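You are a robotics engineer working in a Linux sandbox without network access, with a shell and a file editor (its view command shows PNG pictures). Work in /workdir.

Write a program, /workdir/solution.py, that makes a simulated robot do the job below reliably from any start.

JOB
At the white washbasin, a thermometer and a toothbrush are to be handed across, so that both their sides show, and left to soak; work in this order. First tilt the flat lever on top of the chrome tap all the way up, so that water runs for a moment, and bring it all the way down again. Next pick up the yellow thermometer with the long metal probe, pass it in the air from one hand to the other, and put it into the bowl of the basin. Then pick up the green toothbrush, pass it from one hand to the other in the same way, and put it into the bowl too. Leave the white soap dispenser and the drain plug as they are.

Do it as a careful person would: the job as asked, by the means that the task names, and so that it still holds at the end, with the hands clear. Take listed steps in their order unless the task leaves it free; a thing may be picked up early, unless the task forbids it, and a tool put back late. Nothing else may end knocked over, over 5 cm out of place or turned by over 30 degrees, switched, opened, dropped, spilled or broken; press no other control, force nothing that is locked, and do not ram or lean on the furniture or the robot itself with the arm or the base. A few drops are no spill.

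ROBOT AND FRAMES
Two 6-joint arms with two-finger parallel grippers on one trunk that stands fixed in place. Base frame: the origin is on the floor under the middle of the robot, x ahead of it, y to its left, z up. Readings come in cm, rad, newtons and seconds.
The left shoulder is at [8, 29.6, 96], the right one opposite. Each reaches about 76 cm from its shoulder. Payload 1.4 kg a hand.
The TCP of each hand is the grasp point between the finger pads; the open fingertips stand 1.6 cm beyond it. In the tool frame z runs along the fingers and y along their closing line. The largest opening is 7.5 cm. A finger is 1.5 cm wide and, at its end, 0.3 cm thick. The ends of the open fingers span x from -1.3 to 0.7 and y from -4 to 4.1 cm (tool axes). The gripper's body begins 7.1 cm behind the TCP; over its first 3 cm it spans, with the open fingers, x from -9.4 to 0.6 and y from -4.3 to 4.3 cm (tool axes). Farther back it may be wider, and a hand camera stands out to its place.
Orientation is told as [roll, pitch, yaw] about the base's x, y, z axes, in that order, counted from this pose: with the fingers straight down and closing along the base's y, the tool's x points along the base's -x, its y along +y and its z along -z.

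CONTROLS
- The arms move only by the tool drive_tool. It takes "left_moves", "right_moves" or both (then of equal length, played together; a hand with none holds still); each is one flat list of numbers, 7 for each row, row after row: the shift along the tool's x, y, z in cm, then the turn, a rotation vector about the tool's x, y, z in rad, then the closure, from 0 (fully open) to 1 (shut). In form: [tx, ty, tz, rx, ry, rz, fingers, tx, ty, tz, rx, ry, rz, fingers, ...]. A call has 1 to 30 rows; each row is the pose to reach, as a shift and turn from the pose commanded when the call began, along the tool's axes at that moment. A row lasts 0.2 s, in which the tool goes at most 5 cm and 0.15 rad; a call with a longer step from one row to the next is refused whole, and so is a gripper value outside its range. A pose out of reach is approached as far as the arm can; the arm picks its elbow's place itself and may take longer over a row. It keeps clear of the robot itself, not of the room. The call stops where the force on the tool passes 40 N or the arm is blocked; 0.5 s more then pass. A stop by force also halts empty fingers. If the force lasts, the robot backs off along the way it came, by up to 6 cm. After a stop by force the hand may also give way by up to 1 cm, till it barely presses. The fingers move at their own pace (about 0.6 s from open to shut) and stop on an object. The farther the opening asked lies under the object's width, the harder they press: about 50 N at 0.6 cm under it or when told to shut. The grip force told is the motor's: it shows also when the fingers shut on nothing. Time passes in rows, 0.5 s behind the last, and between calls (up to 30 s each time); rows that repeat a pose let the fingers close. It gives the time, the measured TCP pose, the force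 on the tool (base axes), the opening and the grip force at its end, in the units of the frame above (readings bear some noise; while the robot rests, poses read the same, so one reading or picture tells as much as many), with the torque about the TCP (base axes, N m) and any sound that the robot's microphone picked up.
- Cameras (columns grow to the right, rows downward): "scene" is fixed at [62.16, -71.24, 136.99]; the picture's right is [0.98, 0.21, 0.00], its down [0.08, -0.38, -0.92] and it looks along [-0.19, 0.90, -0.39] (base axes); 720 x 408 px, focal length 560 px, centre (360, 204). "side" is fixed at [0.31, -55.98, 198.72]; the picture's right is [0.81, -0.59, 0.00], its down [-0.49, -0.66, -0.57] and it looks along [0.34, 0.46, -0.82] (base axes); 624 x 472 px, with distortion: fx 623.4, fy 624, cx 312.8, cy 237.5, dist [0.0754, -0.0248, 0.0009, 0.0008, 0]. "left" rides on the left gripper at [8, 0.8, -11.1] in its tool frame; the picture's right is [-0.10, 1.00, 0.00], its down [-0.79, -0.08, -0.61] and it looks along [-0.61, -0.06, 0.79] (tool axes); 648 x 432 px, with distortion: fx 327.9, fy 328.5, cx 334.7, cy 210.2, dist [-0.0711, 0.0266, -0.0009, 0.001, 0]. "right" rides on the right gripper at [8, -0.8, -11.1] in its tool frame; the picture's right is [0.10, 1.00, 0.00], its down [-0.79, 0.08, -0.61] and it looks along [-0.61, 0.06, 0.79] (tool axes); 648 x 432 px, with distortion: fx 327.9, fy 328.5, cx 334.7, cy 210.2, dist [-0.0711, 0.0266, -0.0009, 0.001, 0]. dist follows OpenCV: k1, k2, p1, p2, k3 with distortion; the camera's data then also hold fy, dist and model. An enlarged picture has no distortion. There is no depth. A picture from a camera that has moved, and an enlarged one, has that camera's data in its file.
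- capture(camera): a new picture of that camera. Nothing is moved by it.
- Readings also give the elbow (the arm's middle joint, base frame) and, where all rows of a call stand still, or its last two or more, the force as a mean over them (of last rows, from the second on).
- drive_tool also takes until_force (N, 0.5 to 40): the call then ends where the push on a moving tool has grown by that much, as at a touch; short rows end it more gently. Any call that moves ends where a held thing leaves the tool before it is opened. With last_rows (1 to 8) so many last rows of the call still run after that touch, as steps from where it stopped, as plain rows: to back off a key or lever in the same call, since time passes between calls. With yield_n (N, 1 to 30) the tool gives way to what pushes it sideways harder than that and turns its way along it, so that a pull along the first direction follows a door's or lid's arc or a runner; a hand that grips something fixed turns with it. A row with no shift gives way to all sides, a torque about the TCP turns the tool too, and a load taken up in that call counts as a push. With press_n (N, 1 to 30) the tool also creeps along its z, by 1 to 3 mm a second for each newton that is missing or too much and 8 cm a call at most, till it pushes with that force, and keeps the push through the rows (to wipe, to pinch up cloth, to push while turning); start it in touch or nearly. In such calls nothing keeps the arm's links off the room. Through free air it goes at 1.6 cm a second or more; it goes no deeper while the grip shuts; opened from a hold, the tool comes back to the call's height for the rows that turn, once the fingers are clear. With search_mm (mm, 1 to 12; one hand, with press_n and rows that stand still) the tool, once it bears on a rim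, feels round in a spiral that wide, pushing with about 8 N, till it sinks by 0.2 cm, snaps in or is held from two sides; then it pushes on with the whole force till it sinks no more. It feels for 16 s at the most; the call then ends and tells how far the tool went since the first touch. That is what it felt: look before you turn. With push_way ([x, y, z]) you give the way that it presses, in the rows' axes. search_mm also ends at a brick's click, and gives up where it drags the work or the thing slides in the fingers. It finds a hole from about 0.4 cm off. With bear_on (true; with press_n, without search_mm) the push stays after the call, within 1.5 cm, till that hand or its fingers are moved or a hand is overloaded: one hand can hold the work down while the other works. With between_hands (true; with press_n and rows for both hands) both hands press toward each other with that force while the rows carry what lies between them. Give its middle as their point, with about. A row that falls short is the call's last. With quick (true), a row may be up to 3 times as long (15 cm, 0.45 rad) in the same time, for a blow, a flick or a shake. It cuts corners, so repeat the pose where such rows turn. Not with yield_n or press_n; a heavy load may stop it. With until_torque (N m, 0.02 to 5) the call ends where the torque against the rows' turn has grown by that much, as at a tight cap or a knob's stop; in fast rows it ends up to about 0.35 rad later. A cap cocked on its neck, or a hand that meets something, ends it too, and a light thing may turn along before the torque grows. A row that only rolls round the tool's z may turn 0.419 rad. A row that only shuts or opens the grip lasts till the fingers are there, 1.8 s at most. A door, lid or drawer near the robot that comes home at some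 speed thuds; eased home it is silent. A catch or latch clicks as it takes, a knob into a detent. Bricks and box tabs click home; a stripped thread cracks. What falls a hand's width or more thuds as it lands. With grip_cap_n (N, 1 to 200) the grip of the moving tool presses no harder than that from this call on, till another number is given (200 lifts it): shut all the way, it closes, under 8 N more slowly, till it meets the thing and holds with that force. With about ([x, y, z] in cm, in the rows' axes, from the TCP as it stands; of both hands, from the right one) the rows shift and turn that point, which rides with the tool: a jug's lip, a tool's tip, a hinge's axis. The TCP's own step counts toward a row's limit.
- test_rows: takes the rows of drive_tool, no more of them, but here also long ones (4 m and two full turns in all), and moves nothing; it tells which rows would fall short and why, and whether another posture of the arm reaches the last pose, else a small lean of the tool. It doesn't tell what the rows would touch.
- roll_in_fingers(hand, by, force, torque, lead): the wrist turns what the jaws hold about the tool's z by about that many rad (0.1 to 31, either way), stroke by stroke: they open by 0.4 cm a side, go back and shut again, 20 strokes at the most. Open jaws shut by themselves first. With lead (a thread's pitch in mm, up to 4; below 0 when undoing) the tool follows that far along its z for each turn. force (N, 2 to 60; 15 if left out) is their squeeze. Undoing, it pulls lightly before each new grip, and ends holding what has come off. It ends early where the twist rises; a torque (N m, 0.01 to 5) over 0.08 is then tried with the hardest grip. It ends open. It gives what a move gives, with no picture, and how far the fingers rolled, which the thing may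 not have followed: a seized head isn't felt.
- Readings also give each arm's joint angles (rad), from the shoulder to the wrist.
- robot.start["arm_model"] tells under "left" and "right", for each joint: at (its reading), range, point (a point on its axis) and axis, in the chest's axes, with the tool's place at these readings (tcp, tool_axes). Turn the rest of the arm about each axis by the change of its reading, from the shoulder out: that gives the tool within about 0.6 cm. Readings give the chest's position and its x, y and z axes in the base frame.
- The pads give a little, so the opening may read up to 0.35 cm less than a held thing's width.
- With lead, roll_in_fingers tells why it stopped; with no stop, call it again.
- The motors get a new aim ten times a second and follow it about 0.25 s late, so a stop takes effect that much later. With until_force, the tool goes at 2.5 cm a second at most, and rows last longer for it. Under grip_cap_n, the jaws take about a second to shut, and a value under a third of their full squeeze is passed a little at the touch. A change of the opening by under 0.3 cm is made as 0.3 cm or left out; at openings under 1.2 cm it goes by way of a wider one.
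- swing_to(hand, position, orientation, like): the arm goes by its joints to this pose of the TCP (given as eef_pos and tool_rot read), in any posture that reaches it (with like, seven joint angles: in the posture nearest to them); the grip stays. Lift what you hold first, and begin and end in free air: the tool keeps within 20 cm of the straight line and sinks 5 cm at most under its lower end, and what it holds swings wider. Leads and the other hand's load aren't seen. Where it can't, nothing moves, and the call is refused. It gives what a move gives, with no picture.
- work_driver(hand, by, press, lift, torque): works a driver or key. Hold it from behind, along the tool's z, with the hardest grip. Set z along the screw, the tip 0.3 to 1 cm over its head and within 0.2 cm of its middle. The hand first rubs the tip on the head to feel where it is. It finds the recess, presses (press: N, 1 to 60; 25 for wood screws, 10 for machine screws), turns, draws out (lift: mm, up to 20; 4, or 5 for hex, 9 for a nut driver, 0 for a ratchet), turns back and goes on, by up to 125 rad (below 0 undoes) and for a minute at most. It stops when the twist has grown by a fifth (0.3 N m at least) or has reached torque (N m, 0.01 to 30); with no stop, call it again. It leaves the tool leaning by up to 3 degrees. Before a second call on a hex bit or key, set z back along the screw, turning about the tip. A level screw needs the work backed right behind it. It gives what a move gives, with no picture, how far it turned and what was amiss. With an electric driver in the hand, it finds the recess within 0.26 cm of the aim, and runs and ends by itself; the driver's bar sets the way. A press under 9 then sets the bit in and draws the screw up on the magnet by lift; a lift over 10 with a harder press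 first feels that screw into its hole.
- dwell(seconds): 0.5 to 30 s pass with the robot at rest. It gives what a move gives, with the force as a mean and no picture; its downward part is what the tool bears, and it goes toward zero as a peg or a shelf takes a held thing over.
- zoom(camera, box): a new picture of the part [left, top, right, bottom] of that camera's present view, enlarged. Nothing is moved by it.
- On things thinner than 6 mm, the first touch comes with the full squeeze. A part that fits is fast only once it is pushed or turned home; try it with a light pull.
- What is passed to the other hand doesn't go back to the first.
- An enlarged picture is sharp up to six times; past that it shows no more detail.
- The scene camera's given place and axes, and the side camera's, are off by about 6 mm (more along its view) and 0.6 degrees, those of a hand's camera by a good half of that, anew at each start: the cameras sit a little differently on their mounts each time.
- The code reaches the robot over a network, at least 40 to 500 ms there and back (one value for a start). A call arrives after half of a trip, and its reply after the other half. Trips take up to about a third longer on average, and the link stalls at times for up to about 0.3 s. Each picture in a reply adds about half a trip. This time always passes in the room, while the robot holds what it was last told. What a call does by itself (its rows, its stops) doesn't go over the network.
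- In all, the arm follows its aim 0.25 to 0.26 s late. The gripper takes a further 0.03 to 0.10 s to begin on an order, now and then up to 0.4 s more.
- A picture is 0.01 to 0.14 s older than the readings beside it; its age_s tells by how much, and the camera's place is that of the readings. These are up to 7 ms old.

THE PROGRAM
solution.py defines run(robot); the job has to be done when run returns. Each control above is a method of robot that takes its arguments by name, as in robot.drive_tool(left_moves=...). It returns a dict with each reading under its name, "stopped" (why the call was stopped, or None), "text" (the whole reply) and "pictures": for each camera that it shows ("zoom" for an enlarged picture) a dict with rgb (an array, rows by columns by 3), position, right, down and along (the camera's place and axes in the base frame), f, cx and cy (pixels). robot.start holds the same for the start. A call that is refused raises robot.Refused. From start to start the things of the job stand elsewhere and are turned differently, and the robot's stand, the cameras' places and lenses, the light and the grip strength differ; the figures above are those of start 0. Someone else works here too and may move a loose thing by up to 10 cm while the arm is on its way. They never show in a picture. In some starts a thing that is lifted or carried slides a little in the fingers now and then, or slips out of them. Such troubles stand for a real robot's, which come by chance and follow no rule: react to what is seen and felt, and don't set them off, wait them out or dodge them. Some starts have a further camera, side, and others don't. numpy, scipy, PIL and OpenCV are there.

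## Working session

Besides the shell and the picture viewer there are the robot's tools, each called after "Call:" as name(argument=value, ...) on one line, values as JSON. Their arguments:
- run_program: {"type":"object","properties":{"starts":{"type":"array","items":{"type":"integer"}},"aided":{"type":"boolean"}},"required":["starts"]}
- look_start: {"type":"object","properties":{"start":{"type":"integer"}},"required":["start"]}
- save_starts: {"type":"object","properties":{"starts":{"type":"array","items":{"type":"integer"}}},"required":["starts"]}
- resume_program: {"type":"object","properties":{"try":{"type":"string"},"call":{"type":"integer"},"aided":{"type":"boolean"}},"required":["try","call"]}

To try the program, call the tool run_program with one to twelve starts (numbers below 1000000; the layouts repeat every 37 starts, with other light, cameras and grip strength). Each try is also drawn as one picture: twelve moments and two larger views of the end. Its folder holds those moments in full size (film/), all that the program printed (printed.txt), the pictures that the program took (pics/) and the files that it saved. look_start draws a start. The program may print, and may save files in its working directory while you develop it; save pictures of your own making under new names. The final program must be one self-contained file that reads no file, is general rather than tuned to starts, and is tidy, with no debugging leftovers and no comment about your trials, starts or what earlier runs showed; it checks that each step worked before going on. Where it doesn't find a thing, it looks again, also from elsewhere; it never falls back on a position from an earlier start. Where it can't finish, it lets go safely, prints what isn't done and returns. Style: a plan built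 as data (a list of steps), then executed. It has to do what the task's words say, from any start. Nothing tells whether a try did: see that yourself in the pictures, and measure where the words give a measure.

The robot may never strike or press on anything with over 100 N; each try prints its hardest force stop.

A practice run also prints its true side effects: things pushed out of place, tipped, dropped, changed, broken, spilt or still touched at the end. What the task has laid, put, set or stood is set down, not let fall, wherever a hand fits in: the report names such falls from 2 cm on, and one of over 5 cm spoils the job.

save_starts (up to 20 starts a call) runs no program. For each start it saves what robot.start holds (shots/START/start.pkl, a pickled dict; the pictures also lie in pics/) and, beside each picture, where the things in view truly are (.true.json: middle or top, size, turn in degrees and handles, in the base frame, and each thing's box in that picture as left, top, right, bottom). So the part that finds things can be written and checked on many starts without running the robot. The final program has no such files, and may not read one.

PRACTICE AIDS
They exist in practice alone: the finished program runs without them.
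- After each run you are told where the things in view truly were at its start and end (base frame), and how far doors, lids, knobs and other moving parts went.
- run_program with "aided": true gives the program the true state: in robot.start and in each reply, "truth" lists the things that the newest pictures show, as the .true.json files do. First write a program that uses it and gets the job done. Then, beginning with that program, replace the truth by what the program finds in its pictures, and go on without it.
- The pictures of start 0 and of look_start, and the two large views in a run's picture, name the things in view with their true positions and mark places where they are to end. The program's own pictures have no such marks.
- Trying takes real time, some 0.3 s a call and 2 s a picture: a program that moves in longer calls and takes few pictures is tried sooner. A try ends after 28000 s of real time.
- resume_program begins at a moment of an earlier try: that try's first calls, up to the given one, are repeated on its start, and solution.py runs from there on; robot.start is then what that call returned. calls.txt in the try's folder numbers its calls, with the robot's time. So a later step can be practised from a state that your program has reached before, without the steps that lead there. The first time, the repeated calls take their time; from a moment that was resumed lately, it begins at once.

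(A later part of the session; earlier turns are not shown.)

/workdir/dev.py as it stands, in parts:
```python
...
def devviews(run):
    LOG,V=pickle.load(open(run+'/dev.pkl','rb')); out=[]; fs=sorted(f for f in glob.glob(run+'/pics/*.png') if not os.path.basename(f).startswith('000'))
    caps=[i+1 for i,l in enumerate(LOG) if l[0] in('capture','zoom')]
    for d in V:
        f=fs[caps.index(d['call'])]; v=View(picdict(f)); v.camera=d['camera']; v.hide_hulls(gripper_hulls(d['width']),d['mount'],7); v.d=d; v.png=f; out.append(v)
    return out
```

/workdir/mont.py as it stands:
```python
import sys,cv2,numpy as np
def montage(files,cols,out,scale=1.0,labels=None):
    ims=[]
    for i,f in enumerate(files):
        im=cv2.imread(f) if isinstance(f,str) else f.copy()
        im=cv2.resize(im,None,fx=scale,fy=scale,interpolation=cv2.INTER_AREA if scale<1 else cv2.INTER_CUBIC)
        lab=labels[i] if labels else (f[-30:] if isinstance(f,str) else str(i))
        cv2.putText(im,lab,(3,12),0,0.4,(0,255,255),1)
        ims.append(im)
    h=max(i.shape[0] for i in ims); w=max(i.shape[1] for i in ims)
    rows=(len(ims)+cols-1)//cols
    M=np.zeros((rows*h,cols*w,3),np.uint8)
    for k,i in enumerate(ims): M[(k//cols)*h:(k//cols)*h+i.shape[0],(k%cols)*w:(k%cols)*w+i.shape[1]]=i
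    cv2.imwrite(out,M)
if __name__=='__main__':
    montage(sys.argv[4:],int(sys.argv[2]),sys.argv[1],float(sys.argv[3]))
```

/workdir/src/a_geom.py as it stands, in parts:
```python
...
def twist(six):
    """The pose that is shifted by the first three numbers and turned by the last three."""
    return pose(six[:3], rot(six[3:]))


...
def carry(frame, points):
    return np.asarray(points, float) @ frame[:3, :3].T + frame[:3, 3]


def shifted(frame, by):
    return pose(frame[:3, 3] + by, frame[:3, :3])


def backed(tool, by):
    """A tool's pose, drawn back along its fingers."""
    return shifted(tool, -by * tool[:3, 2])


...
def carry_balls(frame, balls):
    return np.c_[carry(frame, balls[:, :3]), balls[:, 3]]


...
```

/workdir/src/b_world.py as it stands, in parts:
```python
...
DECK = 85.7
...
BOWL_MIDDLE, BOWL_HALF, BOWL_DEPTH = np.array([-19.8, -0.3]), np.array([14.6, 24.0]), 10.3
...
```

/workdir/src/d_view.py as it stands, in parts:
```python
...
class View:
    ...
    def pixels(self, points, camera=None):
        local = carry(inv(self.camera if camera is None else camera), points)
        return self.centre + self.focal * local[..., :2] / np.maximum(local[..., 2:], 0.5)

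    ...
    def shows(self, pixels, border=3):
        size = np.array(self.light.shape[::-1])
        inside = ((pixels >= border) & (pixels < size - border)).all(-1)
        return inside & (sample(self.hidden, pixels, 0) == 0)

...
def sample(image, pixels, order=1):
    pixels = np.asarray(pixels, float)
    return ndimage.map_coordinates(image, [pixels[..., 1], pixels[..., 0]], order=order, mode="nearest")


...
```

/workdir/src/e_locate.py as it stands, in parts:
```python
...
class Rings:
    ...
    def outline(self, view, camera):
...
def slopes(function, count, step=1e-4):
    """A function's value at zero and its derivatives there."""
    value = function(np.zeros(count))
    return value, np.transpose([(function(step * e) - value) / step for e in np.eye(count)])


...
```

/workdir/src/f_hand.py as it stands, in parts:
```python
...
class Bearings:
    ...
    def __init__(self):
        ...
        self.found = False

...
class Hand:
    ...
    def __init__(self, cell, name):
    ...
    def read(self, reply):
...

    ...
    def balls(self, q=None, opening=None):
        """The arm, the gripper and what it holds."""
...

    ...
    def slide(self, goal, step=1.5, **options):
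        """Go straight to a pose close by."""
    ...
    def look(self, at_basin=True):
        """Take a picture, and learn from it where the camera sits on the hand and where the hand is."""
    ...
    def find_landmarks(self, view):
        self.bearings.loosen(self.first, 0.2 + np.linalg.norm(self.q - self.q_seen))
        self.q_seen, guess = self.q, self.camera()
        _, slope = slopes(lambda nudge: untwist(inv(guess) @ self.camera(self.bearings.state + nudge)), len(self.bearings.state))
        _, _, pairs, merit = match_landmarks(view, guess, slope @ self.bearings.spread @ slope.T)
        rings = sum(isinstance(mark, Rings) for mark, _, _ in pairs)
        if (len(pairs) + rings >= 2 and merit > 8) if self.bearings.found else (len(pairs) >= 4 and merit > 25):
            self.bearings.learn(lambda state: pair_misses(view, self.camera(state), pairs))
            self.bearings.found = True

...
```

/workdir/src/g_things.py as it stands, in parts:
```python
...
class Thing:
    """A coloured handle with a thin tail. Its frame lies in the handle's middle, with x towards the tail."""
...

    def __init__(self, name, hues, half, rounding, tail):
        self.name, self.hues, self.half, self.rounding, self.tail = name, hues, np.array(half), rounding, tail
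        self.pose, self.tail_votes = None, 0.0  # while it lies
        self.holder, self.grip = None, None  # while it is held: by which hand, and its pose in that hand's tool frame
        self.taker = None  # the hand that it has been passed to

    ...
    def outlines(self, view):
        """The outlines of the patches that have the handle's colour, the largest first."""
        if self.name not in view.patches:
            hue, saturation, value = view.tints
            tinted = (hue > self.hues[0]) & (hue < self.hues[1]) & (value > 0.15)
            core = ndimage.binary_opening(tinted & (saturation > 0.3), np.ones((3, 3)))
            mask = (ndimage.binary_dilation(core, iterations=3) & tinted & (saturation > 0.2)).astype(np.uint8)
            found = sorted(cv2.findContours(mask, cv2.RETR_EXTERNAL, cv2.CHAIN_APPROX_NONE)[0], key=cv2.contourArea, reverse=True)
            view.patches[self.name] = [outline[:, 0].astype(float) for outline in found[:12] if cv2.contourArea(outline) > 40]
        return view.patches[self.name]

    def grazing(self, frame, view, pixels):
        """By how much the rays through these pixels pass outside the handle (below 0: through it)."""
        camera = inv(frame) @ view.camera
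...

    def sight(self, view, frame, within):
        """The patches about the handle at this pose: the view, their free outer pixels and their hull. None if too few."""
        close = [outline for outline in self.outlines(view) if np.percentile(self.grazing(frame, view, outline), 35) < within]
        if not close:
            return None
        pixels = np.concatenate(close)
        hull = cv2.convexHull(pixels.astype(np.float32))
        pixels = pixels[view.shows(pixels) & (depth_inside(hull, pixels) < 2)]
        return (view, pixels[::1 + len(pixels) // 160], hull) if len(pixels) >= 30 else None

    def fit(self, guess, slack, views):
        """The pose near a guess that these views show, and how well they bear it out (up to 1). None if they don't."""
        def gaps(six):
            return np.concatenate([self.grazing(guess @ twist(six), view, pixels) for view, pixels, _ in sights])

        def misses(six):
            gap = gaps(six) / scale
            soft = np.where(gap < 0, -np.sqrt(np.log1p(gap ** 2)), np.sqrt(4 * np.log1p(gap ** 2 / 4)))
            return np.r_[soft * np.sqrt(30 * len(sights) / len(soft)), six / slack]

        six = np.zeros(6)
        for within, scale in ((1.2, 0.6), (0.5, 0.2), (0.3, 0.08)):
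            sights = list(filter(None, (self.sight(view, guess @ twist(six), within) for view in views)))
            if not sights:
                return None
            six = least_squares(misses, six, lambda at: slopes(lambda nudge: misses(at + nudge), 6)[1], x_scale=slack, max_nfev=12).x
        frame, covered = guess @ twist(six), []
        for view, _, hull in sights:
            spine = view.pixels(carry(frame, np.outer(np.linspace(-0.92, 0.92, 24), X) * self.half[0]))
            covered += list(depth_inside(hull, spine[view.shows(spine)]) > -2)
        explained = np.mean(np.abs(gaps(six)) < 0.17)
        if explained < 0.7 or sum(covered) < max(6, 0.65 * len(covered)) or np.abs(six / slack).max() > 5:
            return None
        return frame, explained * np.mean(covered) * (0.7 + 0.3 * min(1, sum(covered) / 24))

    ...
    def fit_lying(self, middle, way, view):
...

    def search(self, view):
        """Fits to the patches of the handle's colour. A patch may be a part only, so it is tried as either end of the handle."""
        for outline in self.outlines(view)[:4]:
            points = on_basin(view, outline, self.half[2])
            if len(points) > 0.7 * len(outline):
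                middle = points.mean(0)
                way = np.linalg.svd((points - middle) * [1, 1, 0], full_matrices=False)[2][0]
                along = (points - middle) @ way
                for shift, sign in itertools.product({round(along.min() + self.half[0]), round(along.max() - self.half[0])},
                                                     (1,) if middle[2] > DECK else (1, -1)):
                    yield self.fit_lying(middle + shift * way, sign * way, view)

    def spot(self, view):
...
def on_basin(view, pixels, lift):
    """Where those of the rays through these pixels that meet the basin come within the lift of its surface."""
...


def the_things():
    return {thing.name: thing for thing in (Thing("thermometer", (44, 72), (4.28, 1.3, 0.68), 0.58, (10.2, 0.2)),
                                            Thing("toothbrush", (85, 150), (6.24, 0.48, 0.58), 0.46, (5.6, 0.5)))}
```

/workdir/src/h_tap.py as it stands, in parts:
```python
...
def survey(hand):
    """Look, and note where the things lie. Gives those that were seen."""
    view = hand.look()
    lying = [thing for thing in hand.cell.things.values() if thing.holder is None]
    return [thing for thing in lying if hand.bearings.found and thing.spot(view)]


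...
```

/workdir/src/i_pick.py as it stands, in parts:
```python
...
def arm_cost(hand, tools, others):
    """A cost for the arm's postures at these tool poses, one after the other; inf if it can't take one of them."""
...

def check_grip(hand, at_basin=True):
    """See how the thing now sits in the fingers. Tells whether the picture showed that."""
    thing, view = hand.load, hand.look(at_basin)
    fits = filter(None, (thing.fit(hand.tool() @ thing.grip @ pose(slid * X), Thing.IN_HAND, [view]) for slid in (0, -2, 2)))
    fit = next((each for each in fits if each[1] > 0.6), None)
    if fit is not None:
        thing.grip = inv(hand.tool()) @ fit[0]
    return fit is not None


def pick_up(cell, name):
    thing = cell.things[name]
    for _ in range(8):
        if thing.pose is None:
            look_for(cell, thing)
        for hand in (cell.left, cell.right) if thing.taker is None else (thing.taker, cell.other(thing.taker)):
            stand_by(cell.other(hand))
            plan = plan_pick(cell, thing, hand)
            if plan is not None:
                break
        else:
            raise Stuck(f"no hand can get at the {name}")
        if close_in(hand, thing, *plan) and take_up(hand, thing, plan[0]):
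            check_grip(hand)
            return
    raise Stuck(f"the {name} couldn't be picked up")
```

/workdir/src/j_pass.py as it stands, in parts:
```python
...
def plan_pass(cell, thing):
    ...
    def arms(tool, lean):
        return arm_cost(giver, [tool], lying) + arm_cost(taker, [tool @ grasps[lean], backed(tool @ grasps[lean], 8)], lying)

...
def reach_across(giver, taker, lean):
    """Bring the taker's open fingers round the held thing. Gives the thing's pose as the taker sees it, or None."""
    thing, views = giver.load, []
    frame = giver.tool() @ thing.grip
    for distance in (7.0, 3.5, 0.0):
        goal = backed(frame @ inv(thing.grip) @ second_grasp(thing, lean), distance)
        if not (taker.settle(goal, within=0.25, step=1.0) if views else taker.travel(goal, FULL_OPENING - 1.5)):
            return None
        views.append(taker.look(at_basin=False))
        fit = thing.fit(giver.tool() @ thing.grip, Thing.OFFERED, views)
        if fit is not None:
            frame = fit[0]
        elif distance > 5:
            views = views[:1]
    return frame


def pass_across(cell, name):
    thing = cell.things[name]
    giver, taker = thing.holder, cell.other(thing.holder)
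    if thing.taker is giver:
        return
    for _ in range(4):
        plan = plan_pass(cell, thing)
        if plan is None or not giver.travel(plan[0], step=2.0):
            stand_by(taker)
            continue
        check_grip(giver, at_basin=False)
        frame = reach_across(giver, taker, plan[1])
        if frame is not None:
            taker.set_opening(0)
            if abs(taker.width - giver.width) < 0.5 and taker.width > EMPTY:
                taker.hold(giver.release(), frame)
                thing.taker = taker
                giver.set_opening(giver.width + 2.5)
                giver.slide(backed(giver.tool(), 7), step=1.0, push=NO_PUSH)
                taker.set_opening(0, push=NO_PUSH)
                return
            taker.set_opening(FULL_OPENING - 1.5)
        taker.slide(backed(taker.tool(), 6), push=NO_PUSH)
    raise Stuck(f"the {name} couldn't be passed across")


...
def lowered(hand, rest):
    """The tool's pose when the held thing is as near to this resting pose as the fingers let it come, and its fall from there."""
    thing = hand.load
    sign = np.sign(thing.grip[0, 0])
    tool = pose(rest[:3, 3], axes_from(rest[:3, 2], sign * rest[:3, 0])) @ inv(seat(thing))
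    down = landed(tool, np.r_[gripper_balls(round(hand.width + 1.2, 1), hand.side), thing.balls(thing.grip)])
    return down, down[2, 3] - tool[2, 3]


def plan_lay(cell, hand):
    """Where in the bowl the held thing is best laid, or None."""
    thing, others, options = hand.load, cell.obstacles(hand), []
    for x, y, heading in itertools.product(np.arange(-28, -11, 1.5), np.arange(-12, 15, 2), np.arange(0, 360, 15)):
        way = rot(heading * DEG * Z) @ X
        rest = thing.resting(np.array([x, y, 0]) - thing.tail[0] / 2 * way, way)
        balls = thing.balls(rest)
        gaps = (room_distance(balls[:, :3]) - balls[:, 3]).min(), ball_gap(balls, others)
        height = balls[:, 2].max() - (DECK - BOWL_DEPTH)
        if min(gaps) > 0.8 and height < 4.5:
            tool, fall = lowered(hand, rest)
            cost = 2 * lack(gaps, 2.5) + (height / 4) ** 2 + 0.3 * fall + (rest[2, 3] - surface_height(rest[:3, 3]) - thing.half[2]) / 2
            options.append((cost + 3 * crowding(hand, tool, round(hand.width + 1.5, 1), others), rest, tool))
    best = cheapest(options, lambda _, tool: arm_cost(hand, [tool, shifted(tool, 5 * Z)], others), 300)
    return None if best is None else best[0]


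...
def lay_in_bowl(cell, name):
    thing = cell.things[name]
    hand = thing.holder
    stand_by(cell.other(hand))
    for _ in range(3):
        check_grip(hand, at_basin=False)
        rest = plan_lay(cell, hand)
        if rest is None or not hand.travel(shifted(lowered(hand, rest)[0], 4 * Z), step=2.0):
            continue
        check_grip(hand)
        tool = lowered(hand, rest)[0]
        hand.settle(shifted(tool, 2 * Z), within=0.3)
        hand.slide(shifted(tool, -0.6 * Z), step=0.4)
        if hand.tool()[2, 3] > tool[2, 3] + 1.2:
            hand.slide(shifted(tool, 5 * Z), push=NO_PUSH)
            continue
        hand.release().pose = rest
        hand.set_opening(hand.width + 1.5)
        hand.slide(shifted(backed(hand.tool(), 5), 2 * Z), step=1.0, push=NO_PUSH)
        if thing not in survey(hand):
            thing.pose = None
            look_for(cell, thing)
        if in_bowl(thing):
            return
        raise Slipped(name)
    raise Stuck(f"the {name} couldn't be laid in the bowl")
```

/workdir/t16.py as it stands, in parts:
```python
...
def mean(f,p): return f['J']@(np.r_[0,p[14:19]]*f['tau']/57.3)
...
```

View /workdir/v/a.png

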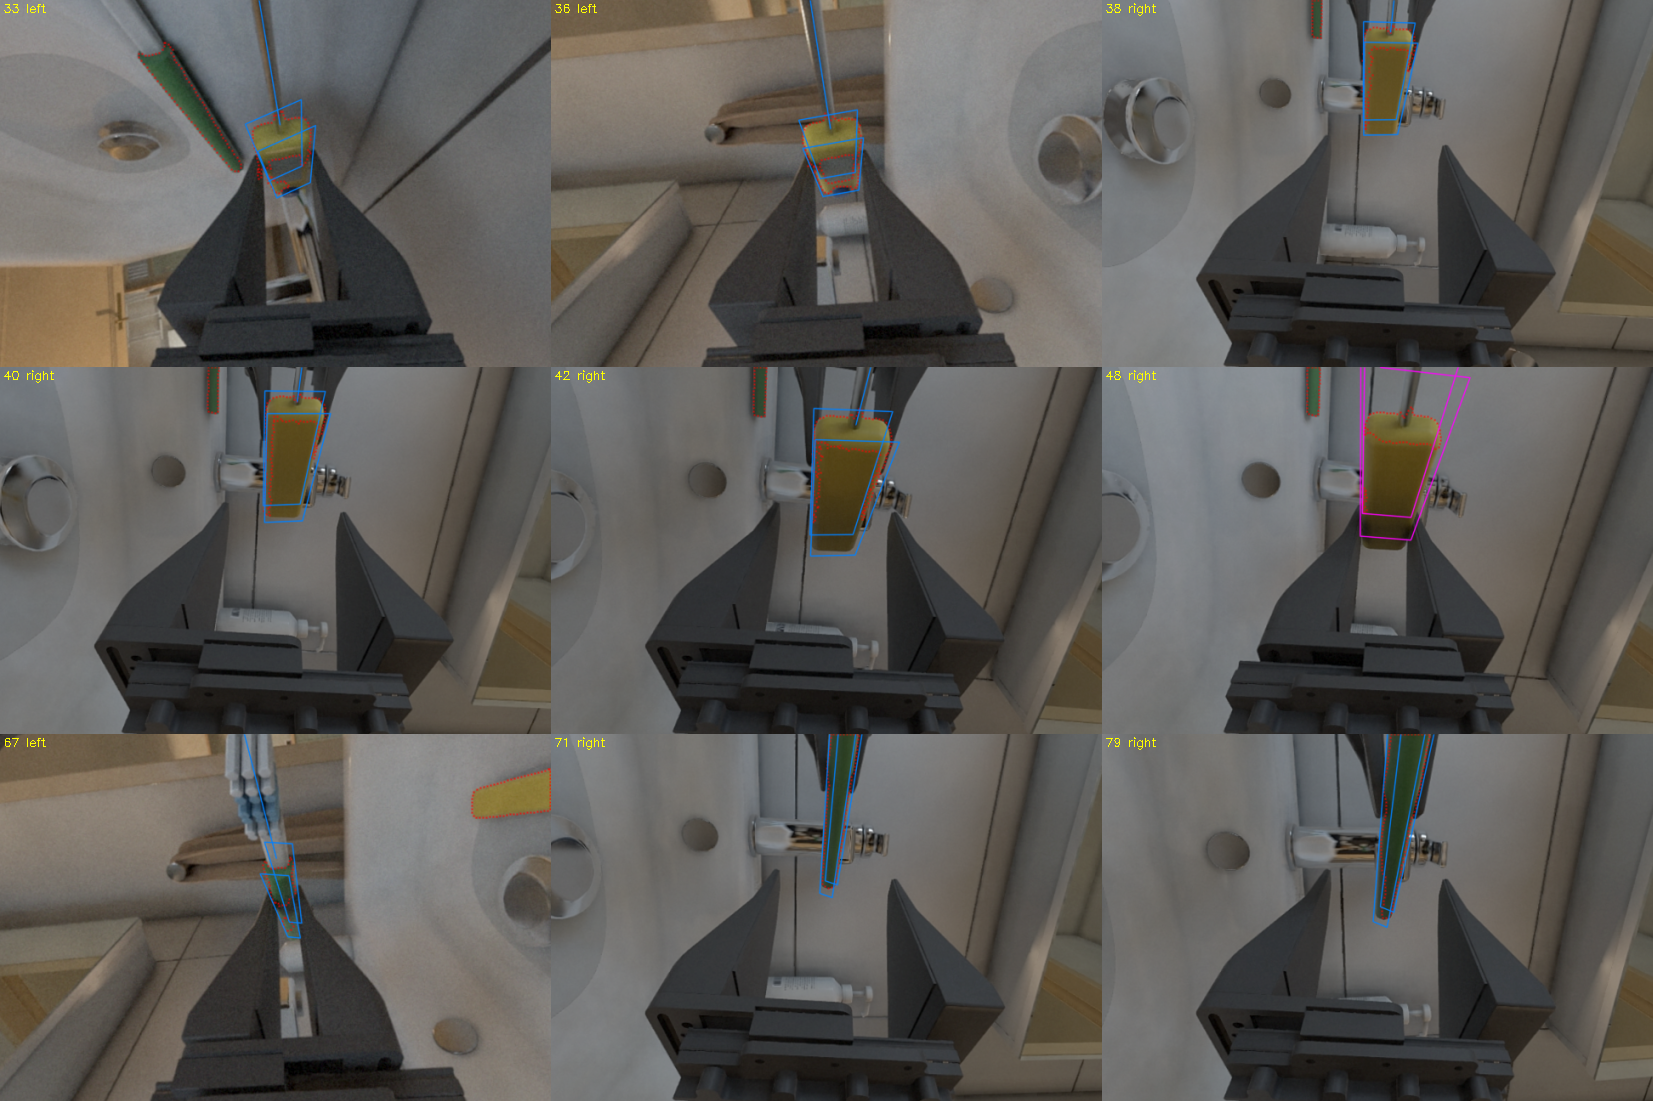

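```bash
cd /workdir && cat > t25.py <<'E'
from dev import *
import sys
th=the_things()
for run in sys.argv[1:]:
  for v in devviews(run):
    if not v.d.get('fit'): continue
    n,g,f=v.d['fit']; f=g if f is None else f; t=th[n]
    P=v.pixels(carry(f,[[x*t.half[0],y*t.half[1],0] for x in np.linspace(-.8,.8,30) for y in np.linspace(-.6,.6,7)])); P=P[v.shows(P)]
    h,s,val=(sample(c,P,0) for c in v.tints); ok=s>.25
    H,S,V=v.tints; m=np.zeros(H.shape,np.uint8); cv2.fillConvexPoly(m,cv2.convexHull(v.pixels(t.balls(f)[:18,:3]).astype(np.int32)),1); m=cv2.dilate(m,np.ones((61,61)))==0
    bg=m&(S>.3)&(V>.15)&~v.hidden&(H>20)&(H<75)
    print(run[-7:],v.d['call'],v.d['hand'][0],n[:5],'hue',np.percentile(h[ok],[5,50,95]).round() if ok.any() else 0,'sat',np.percentile(s[ok],[5,50]) if ok.any() else 0,'val',np.percentile(val,[5,50]),'| bg',bg.sum(),np.percentile(H[bg],[50,90]).round() if bg.any() else '',np.percentile(S[bg],[50,95]) if bg.any() else '')
E
python3 t25.py runs/009_start4 runs/009_start7
```

```text
_start4 33 l therm hue [48. 55. 58.] sat [0.33 0.56] val [0.53 0.63] | bg 21644 [32. 33.] [0.56 0.57]
_start4 36 l therm hue [49. 53. 56.] sat [0.38 0.59] val [0.5  0.61] | bg 25767 [33. 38.] [0.36 0.45]
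_start4 38 r therm hue [42. 43. 44.] sat [0.7  0.73] val [0.74 0.78] | bg 9036 [39. 40.] [0.45 0.59]
_start4 40 r therm hue [42. 43. 44.] sat [0.71 0.75] val [0.68 0.71] | bg 7868 [39. 40.] [0.45 0.6 ]
_start4 42 r therm hue [41. 42. 43.] sat [0.69 0.77] val [0.5  0.58] | bg 5686 [39. 40.] [0.45 0.59]
_start4 48 r therm hue [40. 41. 52.] sat [0.56 0.8 ] val [0.42 0.62] | bg 6290 [37. 39.] [0.48 0.62]
_start4 50 r therm hue [46. 47. 49.] sat [0.63 0.71] val [0.59 0.91] | bg 8236 [35. 42.] [0.36 0.56]
_start4 65 l tooth hue [ 64. 106. 132.] sat [0.29 0.36] val [0.28 0.47] | bg 33091 [30. 33.] [0.57 0.59]
_start4 67 l tooth hue [126. 132. 139.] sat [0.27 0.38] val [0.27 0.43] | bg 31180 [36. 49.] [0.36 0.65]
_start4 69 r tooth hue [102. 107. 119.] sat [0.34 0.44] val [0.46 0.5 ] | bg 11970 [39. 48.] [0.47 0.67]
_start4 71 r tooth hue [103. 107. 120.] sat [0.34 0.44] val [0.42 0.46] | bg 8484 [39. 40.] [0.45 0.6 ]
_start4 73 l tooth hue [123. 128. 135.] sat [0.27 0.38] val [0.28 0.44] | bg 24333 [35. 49.] [0.38 0.66]
_start4 75 r tooth hue [104. 108. 120.] sat [0.34 0.43] val [0.45 0.5 ] | bg 10872 [39. 48.] [0.46 0.66]
_start4 77 r tooth hue [103. 107. 120.] sat [0.33 0.45] val [0.43 0.46] | bg 8667 [38. 40.] [0.45 0.59]
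_start4 79 r tooth hue [103. 109. 129.] sat [0.27 0.44] val [0.34 0.39] | bg 5514 [39. 40.] [0.44 0.58]
_start4 85 r tooth hue [ 96. 106. 120.] sat [0.34 0.47] val [0.1  0.37] | bg 8658 [35. 38.] [0.43 0.61]
_start4 88 r tooth hue [116. 128. 135.] sat [0.42 0.46] val [0.2  0.62] | bg 1590 [32. 34.] [0.35 0.51]
_start7 34 l therm hue [ 47.  54. 222.] sat [0.31 0.61] val [0.42 0.54] | bg 14850 [29. 30.] [0.55 0.64]
_start7 37 l therm hue [ 48.  52. 221.] sat [0.31 0.6 ] val [0.36 0.52] | bg 33939 [31. 35.] [0.37 0.48]
_start7 39 r therm hue [41. 42. 44.] sat [0.69 0.71] val [0.78 0.81] | bg 10257 [35. 38.] [0.48 0.64]
_start7 41 r therm hue [41. 43. 44.] sat [0.66 0.71] val [0.66 0.71] | bg 9125 [35. 40.] [0.48 0.63]
_start7 43 r therm hue [41. 42. 44.] sat [0.61 0.71] val [0.57 0.67] | bg 7333 [35. 41.] [0.48 0.63]
_start7 49 r therm hue [37. 40. 42.] sat [0.47 0.67] val [0.31 0.44] | bg 13297 [35. 49.] [0.51 0.7 ]
_start7 52 r therm hue [49. 50. 52.] sat [0.61 0.65] val [0.85 1.06] | bg 13101 [30. 31.] [0.56 0.63]
_start7 68 l tooth hue [ 91. 123. 129.] sat [0.29 0.39] val [0.25 0.49] | bg 32560 [28. 43.] [0.58 0.69]
_start7 70 l tooth hue [122. 128. 132.] sat [0.29 0.36] val [0.24 0.47] | bg 25769 [33. 38.] [0.35 0.56]
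_start7 72 r tooth hue [102. 108. 119.] sat [0.3  0.39] val [0.45 0.51] | bg 9695 [35. 40.] [0.49 0.64]
_start7 74 r tooth hue [103. 108. 120.] sat [0.3  0.39] val [0.41 0.46] | bg 8344 [35. 40.] [0.48 0.63]
_start7 76 r tooth hue [102. 107. 116.] sat [0.27 0.42] val [0.35 0.41] | bg 6303 [35. 41.] [0.48 0.62]
_start7 82 r tooth hue [ 96. 105. 115.] sat [0.31 0.44] val [0.14 0.38] | bg 8544 [33. 38.] [0.45 0.63]
_start7 84 r tooth hue [ 91. 115. 119.] sat [0.38 0.44] val [0.3  0.68] | bg 18746 [29. 30.] [0.56 0.59]
```

```bash
cd /workdir && python3 - <<'E'
s=open('src/g_things.py').read()
s=s.replace('''    def __init__(self, name, hues, half, rounding, tail):
        self.name, self.hues, self.half, self.rounding, self.tail = name, hues, np.array(half), rounding, tail
''','''    def __init__(self, name, colours, half, rounding, tail, spared):
        self.name, self.colours = name, colours  # each colour: lowest hue, highest hue, least saturation
        self.half, self.rounding, self.tail = np.array(half), rounding, tail  # the handle's half sizes; the tail's length and radius
        self.spared = np.array([spared])  # a ball round the part that mustn't be pressed: the button, the bristles
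''')
i=s.index("        if self.name not in view.patches:"); j=s.index("        return view.patches[self.name]")
s=s[:i]+'''        if self.name not in view.patches:
            hue, saturation, value = view.tints
            found = []
            for low, high, least in self.colours:
                tinted = (hue > low) & (hue < high) & (value > 0.12)
                core = ndimage.binary_opening(tinted & (saturation > least), np.ones((3, 3)))
                mask = (ndimage.binary_dilation(core, iterations=3) & tinted & (saturation > 0.66 * least)).astype(np.uint8)
                found += cv2.findContours(mask, cv2.RETR_EXTERNAL, cv2.CHAIN_APPROX_NONE)[0]
            found = sorted(found, key=cv2.contourArea, reverse=True)[:30]
            view.patches[self.name] = [outline[:, 0].astype(float) for outline in found if cv2.contourArea(outline) > 40]
'''+s[j:]
s=s.replace('''        close = [outline for outline in self.outlines(view) if np.percentile(self.grazing(frame, view, outline), 35) < within]
''','''        gaps = [np.percentile(self.grazing(frame, view, outline[::3]), [35, 90]) for outline in self.outlines(view)]
        close = [outline for outline, gap in zip(self.outlines(view), gaps) if gap[0] < within and gap[1] < 3.5 * within]
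''')
s=s.replace('''        def gaps(six):
            return np.concatenate([self.grazing(guess @ twist(six), view, pixels) for view, pixels, _ in sights])

        def misses(six):
            gap = gaps(six) / scale
            soft = np.where(gap < 0, -np.sqrt(np.log1p(gap ** 2)), np.sqrt(4 * np.log1p(gap ** 2 / 4)))
            return np.r_[soft * np.sqrt(30 * len(sights) / len(soft)), six / slack]

        six = np.zeros(6)
''','''        def gaps(change):
            return np.concatenate([self.grazing(guess @ twist(change[:6]), view, pixels) for view, pixels, _ in sights]) - change[6]

        def misses(change):
            gap = gaps(change) / scale
            soft = np.where(gap < 0, -np.sqrt(np.log1p(gap ** 2)), np.sqrt(4 * np.log1p(gap ** 2 / 4)))
            return np.r_[soft * np.sqrt(30 * len(sights) / len(soft)), change / slack]

        change, slack = np.zeros(7), np.r_[slack, 0.04]  # a twist, and by how much the outline seems swollen
''')
s=s.replace("self.sight(view, guess @ twist(six), within)","self.sight(view, guess @ twist(change[:6]), within)")
s=s.replace("            six = least_squares(misses, six, lambda at: slopes(lambda nudge: misses(at + nudge), 6)[1], x_scale=slack, max_nfev=12).x\n        frame, covered = guess @ twist(six), []","            change = least_squares(misses, change, lambda at: slopes(lambda by: misses(at + by), 7)[1], x_scale=slack, max_nfev=12).x\n        frame, covered = guess @ twist(change[:6]), []")
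s=s.replace("np.abs(gaps(six)) < 0.17","np.abs(gaps(change)) < 0.17").replace("np.abs(six / slack).max() > 5","np.abs(change / slack).max() > 5")
s=s.replace('''        for outline in self.outlines(view)[:4]:
            points = on_basin(view, outline, self.half[2])
            if len(points) > 0.7 * len(outline):
                middle = points.mean(0)
                way = np.linalg.svd((points - middle) * [1, 1, 0], full_matrices=False)[2][0]
                along = (points - middle) @ way
                for shift, sign in itertools.product({round(along.min() + self.half[0]), round(along.max() - self.half[0])},
                                                     (1,) if middle[2] > DECK else (1, -1)):
                    yield self.fit_lying(middle + shift * way, sign * way, view)
''','''        patches = [(outline[::2], on_basin(view, outline[::2], self.half[2])) for outline in self.outlines(view)]
        for points in [points for outline, points in patches if len(points) > 0.7 * len(outline)][:5]:
            middle = points.mean(0)
            way = np.linalg.svd((points - middle) * [1, 1, 0], full_matrices=False)[2][0]
            along = (points - middle) @ way
            for shift in {round(along.min() + self.half[0]), round(along.max() - self.half[0])}:
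                for sign in (1,) if middle[2] > DECK else (1, -1):
                    yield self.fit_lying(middle + shift * way, sign * way, view)
''')
i=s.index("def the_things")
s=s[:i]+'''def the_things():
    things = [Thing("thermometer", [(44, 72, 0.3), (34, 72, 0.42)], (4.28, 1.3, 0.68), 0.58, (10.2, 0.2), (-2.9, 0, 0, 1.5)),
              Thing("toothbrush", [(85, 155, 0.25)], (6.24, 0.52, 0.58), 0.46, (5.6, 0.5), (10.5, 0, 0, 1.2))]
    return {thing.name: thing for thing in things}
'''
open('src/g_things.py','w').write(s)

s=open('src/f_hand.py').read()
s=s.replace('''        rings = sum(isinstance(mark, Rings) for mark, _, _ in pairs)
        if (len(pairs) + rings >= 2 and merit > 8) if self.bearings.found else (len(pairs) >= 4 and merit > 25):''','''        with_rings = any(isinstance(mark, Rings) for mark, _, _ in pairs)
        if (merit > (8 if with_rings else 25)) if self.bearings.found else (len(pairs) >= 4 and merit > 25):''')
open('src/f_hand.py','w').write(s)

s=open('src/j_pass.py').read()
s=s.replace("arm_cost(taker, [tool @ grasps[lean], backed(tool @ grasps[lean], 8)], lying)","arm_cost(taker, [backed(tool @ grasps[lean], by) for by in (-2.5, 0, 8)], lying)")
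s=s.replace("views.append(taker.look(at_basin=False))","views.append(taker.look(at_basin=not views))")
s=s.replace('''        if fit is not None:
            frame = fit[0]
        elif distance > 5:
            views = views[:1]
''','''        frame = frame if fit is None else fit[0]
''')
s=s.replace("check_grip(giver, at_basin=False)","check_grip(giver)").replace("check_grip(hand, at_basin=False)","check_grip(hand)")
s=s.replace("thing.balls(thing.grip)])\n    return down","thing.balls(thing.grip), carry_balls(thing.grip, thing.spared)])\n    return down")
s=s.replace("hand.slide(shifted(tool, -0.6 * Z), step=0.4)","hand.slide(tool, step=0.4)").replace("tool[2, 3] + 1.2:","tool[2, 3] + 1.0:")
s=s.replace("+ 0.3 * fall +","+ 0.3 * fall + (np.hypot(*[x, y] - BOWL_MIDDLE) / 12) ** 2 +")
open('src/j_pass.py','w').write(s)
s=open('src/i_pick.py').read()
s=s.replace("def check_grip(hand, at_basin=True):","def check_grip(hand):").replace("hand.look(at_basin)","hand.look()")
open('src/i_pick.py','w').write(s)
E
python3 t21.py | awk '{print}' | cut -c1-100 | sed -n '1,36p' | python3 -c "
import sys,re,numpy as np
A=[[],[]]; none=[0,0]
for l in sys.stdin:
    p=l.split('|'); k=int(p[0].split()[1])
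    for i in (0,1):
        if 'none' in p[i+1]: none[i]+=1
        elif k>6: A[i].append([float(x) for x in p[i+1].split(';')[0].split()])
for i in (0,1): a=np.array(A[i]); print(none[i],a.mean(0).round(2),a.std(0).round(2),np.abs(a).max(0))
"; ./build.sh devtail.py; N= python3 dry.py 1 7 | cut -c1-220
```

```text
2 [ 1.   -0.06  0.   -0.01  0.14] [0.   0.23 0.12 0.03 0.4 ] [1.   0.67 0.28 0.05 1.35]
5 [ 1.   -0.06 -0.02  0.01  0.01] [0.   0.23 0.11 0.02 0.66] [1.   0.58 0.19 0.04 1.18]
1
    pick 0.7s l [1.3 8.4] off -1.2 sg +1 lean 40 roll  12 turn 9 w4.8 | pass 0.8s [-19.   6.  95.] l28 | lay 4.6s [-25.    0.   76.5] -105 f0.9
    pick 0.9s l [-4.7 11.4] off  3.4 sg +1 lean 35 roll   0 turn 0 w3.2 | pass 0.6s [-23.   5.  95.] l28 | lay 3.8s [-28.    4.   77.5] -105 f0.8
7
    pick 0.9s l [-1.  22.4] off -2.4 sg -1 lean 25 roll   6 turn 0 w4.2 | pass 0.4s [-25.   4.  95.] l28 | lay 4.5s [-23.5   2.   76.3] -90 f0.9
    pick 0.7s l [-4.7 12.3] off  3.4 sg +1 lean 35 roll   0 turn 0 w3.2 | pass 0.4s [-23.   5.  95.] l28 | lay 3.5s [-28.    0.   76.9] 90 f1.5
```

Call:
run_program(starts=[6,16,24], aided=true)

```text
start 6: the program ran to its end; ended at 229 s after 90 calls; force stops 0; side effects: none; picture: runs/010_start6/film.png
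truly, at the start (base frame, cm): basin tap lever middle [65.4, 1.8, 100.6], turned to -0.0 degrees (shut 0.0, open 28.0); bath thermometer middle [61.5, 12.1, 86.3], turned -43.0 degrees; washbasin middle [55.2, -8.9, 79.8], turned 45.0 degrees; toothbrush middle [52.3, 10.6, 86.6], turned 135.0 degrees; bath thermometer button middle [55.6, 17.6, 87.2], slid to -0.0 (shut 0.0, open 0.3); toilet roll middle [38.9, 28.3, 67.7], turned 45.0 degrees; washstand upper drawer middle [46.8, -17.2, 67.9], slid to 0.0 (shut 0.0, open 26.0); pop-up plug middle [55.5, -11.0, 77.7], slid to 0.0 (shut 0.0, open 1.4); flush plate small button middle [31.8, 43.7, 103.8], slid to -0.0 (shut 0.0, open 0.3); flush plate large button middle [24.9, 50.5, 103.8], slid to -0.0 (shut 0.0, open 0.3); basin tap collar middle [66.6, 3.0, 98.9], turned to -0.0 degrees (shut -45.0, open 45.0)
truly, at the end (base frame, cm): basin tap lever middle [65.4, 1.8, 100.6], turned to 0.0 degrees (shut 0.0, open 28.0); bath thermometer middle [48.3, -12.4, 76.7], turned -45.0 degrees; washbasin middle [55.2, -8.9, 79.8], turned 45.0 degrees; toothbrush middle [47.9, -14.9, 76.9], turned 135.0 degrees; flush plate small button middle [31.8, 43.7, 103.8], slid to -0.0 (shut 0.0, open 0.3); toilet roll middle [38.9, 28.3, 67.7], turned 45.0 degrees; flush plate large button middle [24.9, 50.5, 103.8], slid to -0.0 (shut 0.0, open 0.3); pop-up plug middle [55.5, -11.0, 77.7], slid to 0.0 (shut 0.0, open 1.4); bath thermometer button middle [42.5, -6.7, 76.3], slid to -0.0 (shut 0.0, open 0.3); basin tap collar middle [66.6, 3.0, 98.9], turned to 0.1 degrees (shut -45.0, open 45.0); washstand upper drawer middle [46.8, -17.2, 67.9], slid to 0.0 (shut 0.0, open 26.0); white hand soap dispenser pump middle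 [85.4, -12.6, 102.7], slid to -0.0 (shut 0.0, open 1.4); hand soap dispenser middle [84.6, -12.2, 92.9], turned 45.0 degrees
truly, parts that move: basin tap lever turns from 0 (shut) to 28 (open) degrees: -0 at the start, -0 to 28 on the way, 0 at the end; bath thermometer button slides from 0 (shut) to 3 (open) mm: -0 at the start, -0 to -0 on the way, -0 at the end; washstand upper drawer slides from 0 (shut) to 260 (open) mm: 0 at the start, 0 to 0 on the way, 0 at the end; pop-up plug slides from 0 (shut) to 14 (open) mm: 0 at the start, 0 to 0 on the way, 0 at the end; flush plate small button slides from 0 (shut) to 3 (open) mm: -0 at the start, -0 to -0 on the way, -0 at the end; flush plate large button slides from 0 (shut) to 3 (open) mm: -0 at the start, -0 to -0 on the way, -0 at the end; basin tap collar turns from -45 (shut) to 45 (open) degrees: -0 at the start, -0 to 0.1 on the way, 0.1 at the end; white hand soap dispenser pump slides from 0 (shut) to 14 (open) mm: -0 at the start, -0 to -0 on the way, -0 at the end

start 16: the program ran to its end; ended at 243 s after 107 calls; force stops 0; side effects: none; picture: runs/010_start16/film.png
truly, at the start (base frame, cm): basin tap lever middle [68.9, -1.8, 100.6], turned to -0.0 degrees (shut 0.0, open 28.0); bath thermometer middle [63.3, 10.4, 86.3], turned 124.0 degrees; washbasin middle [58.8, -12.4, 79.8], turned 45.0 degrees; toothbrush middle [55.7, 10.8, 86.6], turned 135.0 degrees; toilet roll middle [42.4, 24.7, 67.7], turned 45.0 degrees; flush plate small button middle [35.3, 40.1, 103.8], slid to -0.0 (shut 0.0, open 0.3); washstand upper drawer middle [50.3, -20.8, 67.9], slid to 0.0 (shut 0.0, open 26.0); pop-up plug middle [59.0, -14.5, 77.7], slid to 0.0 (shut 0.0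, open 1.4); flush plate large button middle [28.5, 47.0, 103.8], slid to -0.0 (shut 0.0, open 0.3); bath thermometer button middle [67.8, 3.8, 87.3], slid to -0.0 (shut 0.0, open 0.3); basin tap collar middle [70.1, -0.6, 98.9], turned to -0.0 degrees (shut -45.0, open 45.0)
truly, at the end (base frame, cm): basin tap lever middle [68.9, -1.8, 100.6], turned to -0.0 degrees (shut 0.0, open 28.0); bath thermometer middle [52.6, -18.3, 76.8], turned 134.0 degrees; washbasin middle [58.8, -12.4, 79.8], turned 45.0 degrees; toothbrush middle [49.8, -6.9, 77.5], turned -150.0 degrees; flush plate small button middle [35.3, 40.1, 103.8], slid to -0.0 (shut 0.0, open 0.3); toilet roll middle [42.4, 24.7, 67.7], turned 45.0 degrees; flush plate large button middle [28.5, 47.0, 103.8], slid to -0.0 (shut 0.0, open 0.3); bath thermometer button middle [58.1, -24.2, 76.3], slid to -0.0 (shut 0.0, open 0.3); pop-up plug middle [59.0, -14.5, 77.7], slid to 0.0 (shut 0.0, open 1.4); basin tap collar middle [70.1, -0.6, 98.9], turned to 0.1 degrees (shut -45.0, open 45.0); washstand upper drawer middle [50.3, -20.8, 67.9], slid to 0.0 (shut 0.0, open 26.0); white hand soap dispenser pump middle [89.9, -17.3, 102.7], slid to -0.0 (shut 0.0, open 1.4)
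truly, parts that move: basin tap lever turns from 0 (shut) to 28 (open) degrees: -0 at the start, -0 to 28 on the way, -0 at the end; flush plate small button slides from 0 (shut) to 3 (open) mm: -0 at the start, -0 to -0 on the way, -0 at the end; washstand upper drawer slides from 0 (shut) to 260 (open) mm: 0 at the start, 0 to 0 on the way, 0 at the end; pop-up plug slides from 0 (shut) to 14 (open) mm: 0 at the start, 0 to 0 on the way, 0 at the end; flush plate large button slides from 0 (shut) to 3 (open) mm: -0 at the start, -0 to -0 on the way, -0 at the end; bath thermometer button slides from 0 (shut) to 3 (open) mm: -0 at the start, -0 to -0 on the way, -0 at the end; basin tap collar turns from -45 (shut) to 45 (open) degrees: -0 at the start, -0 to 0.1 on the way, 0.1 at the end; white hand soap dispenser pump slides from 0 (shut) to 14 (open) mm: -0 at the start, -0 to -0 on the way, -0 at the end

start 24: the program ran to its end; ended at 236 s after 92 calls; force stops 0; side effects: none; picture: runs/010_start24/film.png
truly, at the start (base frame, cm): basin tap lever middle [65.4, 1.8, 100.6], turned to -0.0 degrees (shut 0.0, open 28.0); bath thermometer middle [54.7, 17.4, 86.3], turned 152.0 degrees; washbasin middle [55.2, -8.9, 79.8], turned 45.0 degrees; toothbrush middle [51.2, 11.7, 86.6], turned 135.0 degrees; toilet roll middle [38.9, 28.3, 67.7], turned 45.0 degrees; bath thermometer button middle [61.8, 13.6, 87.2], slid to -0.0 (shut 0.0, open 0.3); washstand upper drawer middle [46.8, -17.2, 67.9], slid to 0.0 (shut 0.0, open 26.0); flush plate small button middle [31.8, 43.7, 103.8], slid to -0.0 (shut 0.0, open 0.3); pop-up plug middle [55.5, -11.0, 77.7], slid to 0.0 (shut 0.0, open 1.4); flush plate large button middle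 [24.9, 50.5, 103.8], slid to -0.0 (shut 0.0, open 0.3); basin tap collar middle [66.6, 3.0, 98.9], turned to -0.0 degrees (shut -45.0, open 45.0)
truly, at the end (base frame, cm): basin tap lever middle [65.4, 1.8, 100.6], turned to -0.0 degrees (shut 0.0, open 28.0); bath thermometer middle [48.4, -14.7, 76.8], turned 134.0 degrees; washbasin middle [55.2, -8.9, 79.8], turned 45.0 degrees; toothbrush middle [46.1, -3.7, 77.2], turned -167.0 degrees; flush plate small button middle [31.8, 43.7, 103.8], slid to -0.0 (shut 0.0, open 0.3); toilet roll middle [38.9, 28.3, 67.7], turned 45.0 degrees; bath thermometer button middle [54.0, -20.5, 76.3], slid to -0.0 (shut 0.0, open 0.3); flush plate large button middle [24.9, 50.5, 103.8], slid to -0.0 (shut 0.0, open 0.3); pop-up plug middle [55.5, -11.0, 77.7], slid to 0.0 (shut 0.0, open 1.4); basin tap collar middle [66.6, 3.0, 98.9], turned to 0.2 degrees (shut -45.0, open 45.0); washstand upper drawer middle [46.8, -17.2, 67.9], slid to 0.0 (shut 0.0, open 26.0); white hand soap dispenser pump middle [84.3, -11.6, 102.7], slid to -0.0 (shut 0.0, open 1.4); hand soap dispenser middle [83.5, -11.1, 92.9], turned 45.0 degrees
truly, parts that move: basin tap lever turns from 0 (shut) to 28 (open) degrees: -0 at the start, -0 to 28 on the way, -0 at the end; bath thermometer button slides from 0 (shut) to 3 (open) mm: -0 at the start, -0 to -0 on the way, -0 at the end; washstand upper drawer slides from 0 (shut) to 260 (open) mm: 0 at the start, 0 to 0 on the way, 0 at the end; flush plate small button slides from 0 (shut) to 3 (open) mm: -0 at the start, -0 to -0 on the way, -0 at the end; pop-up plug slides from 0 (shut) to 14 (open) mm: 0 at the start, 0 to 0 on the way, 0 at the end; flush plate large button slides from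 0 (shut) to 3 (open) mm: -0 at the start, -0 to -0 on the way, -0 at the end; basin tap collar turns from -45 (shut) to 45 (open) degrees: -0 at the start, -0 to 0.2 on the way, 0.2 at the end; white hand soap dispenser pump slides from 0 (shut) to 14 (open) mm: -0 at the start, -0 to -0 on the way, -0 at the end
```

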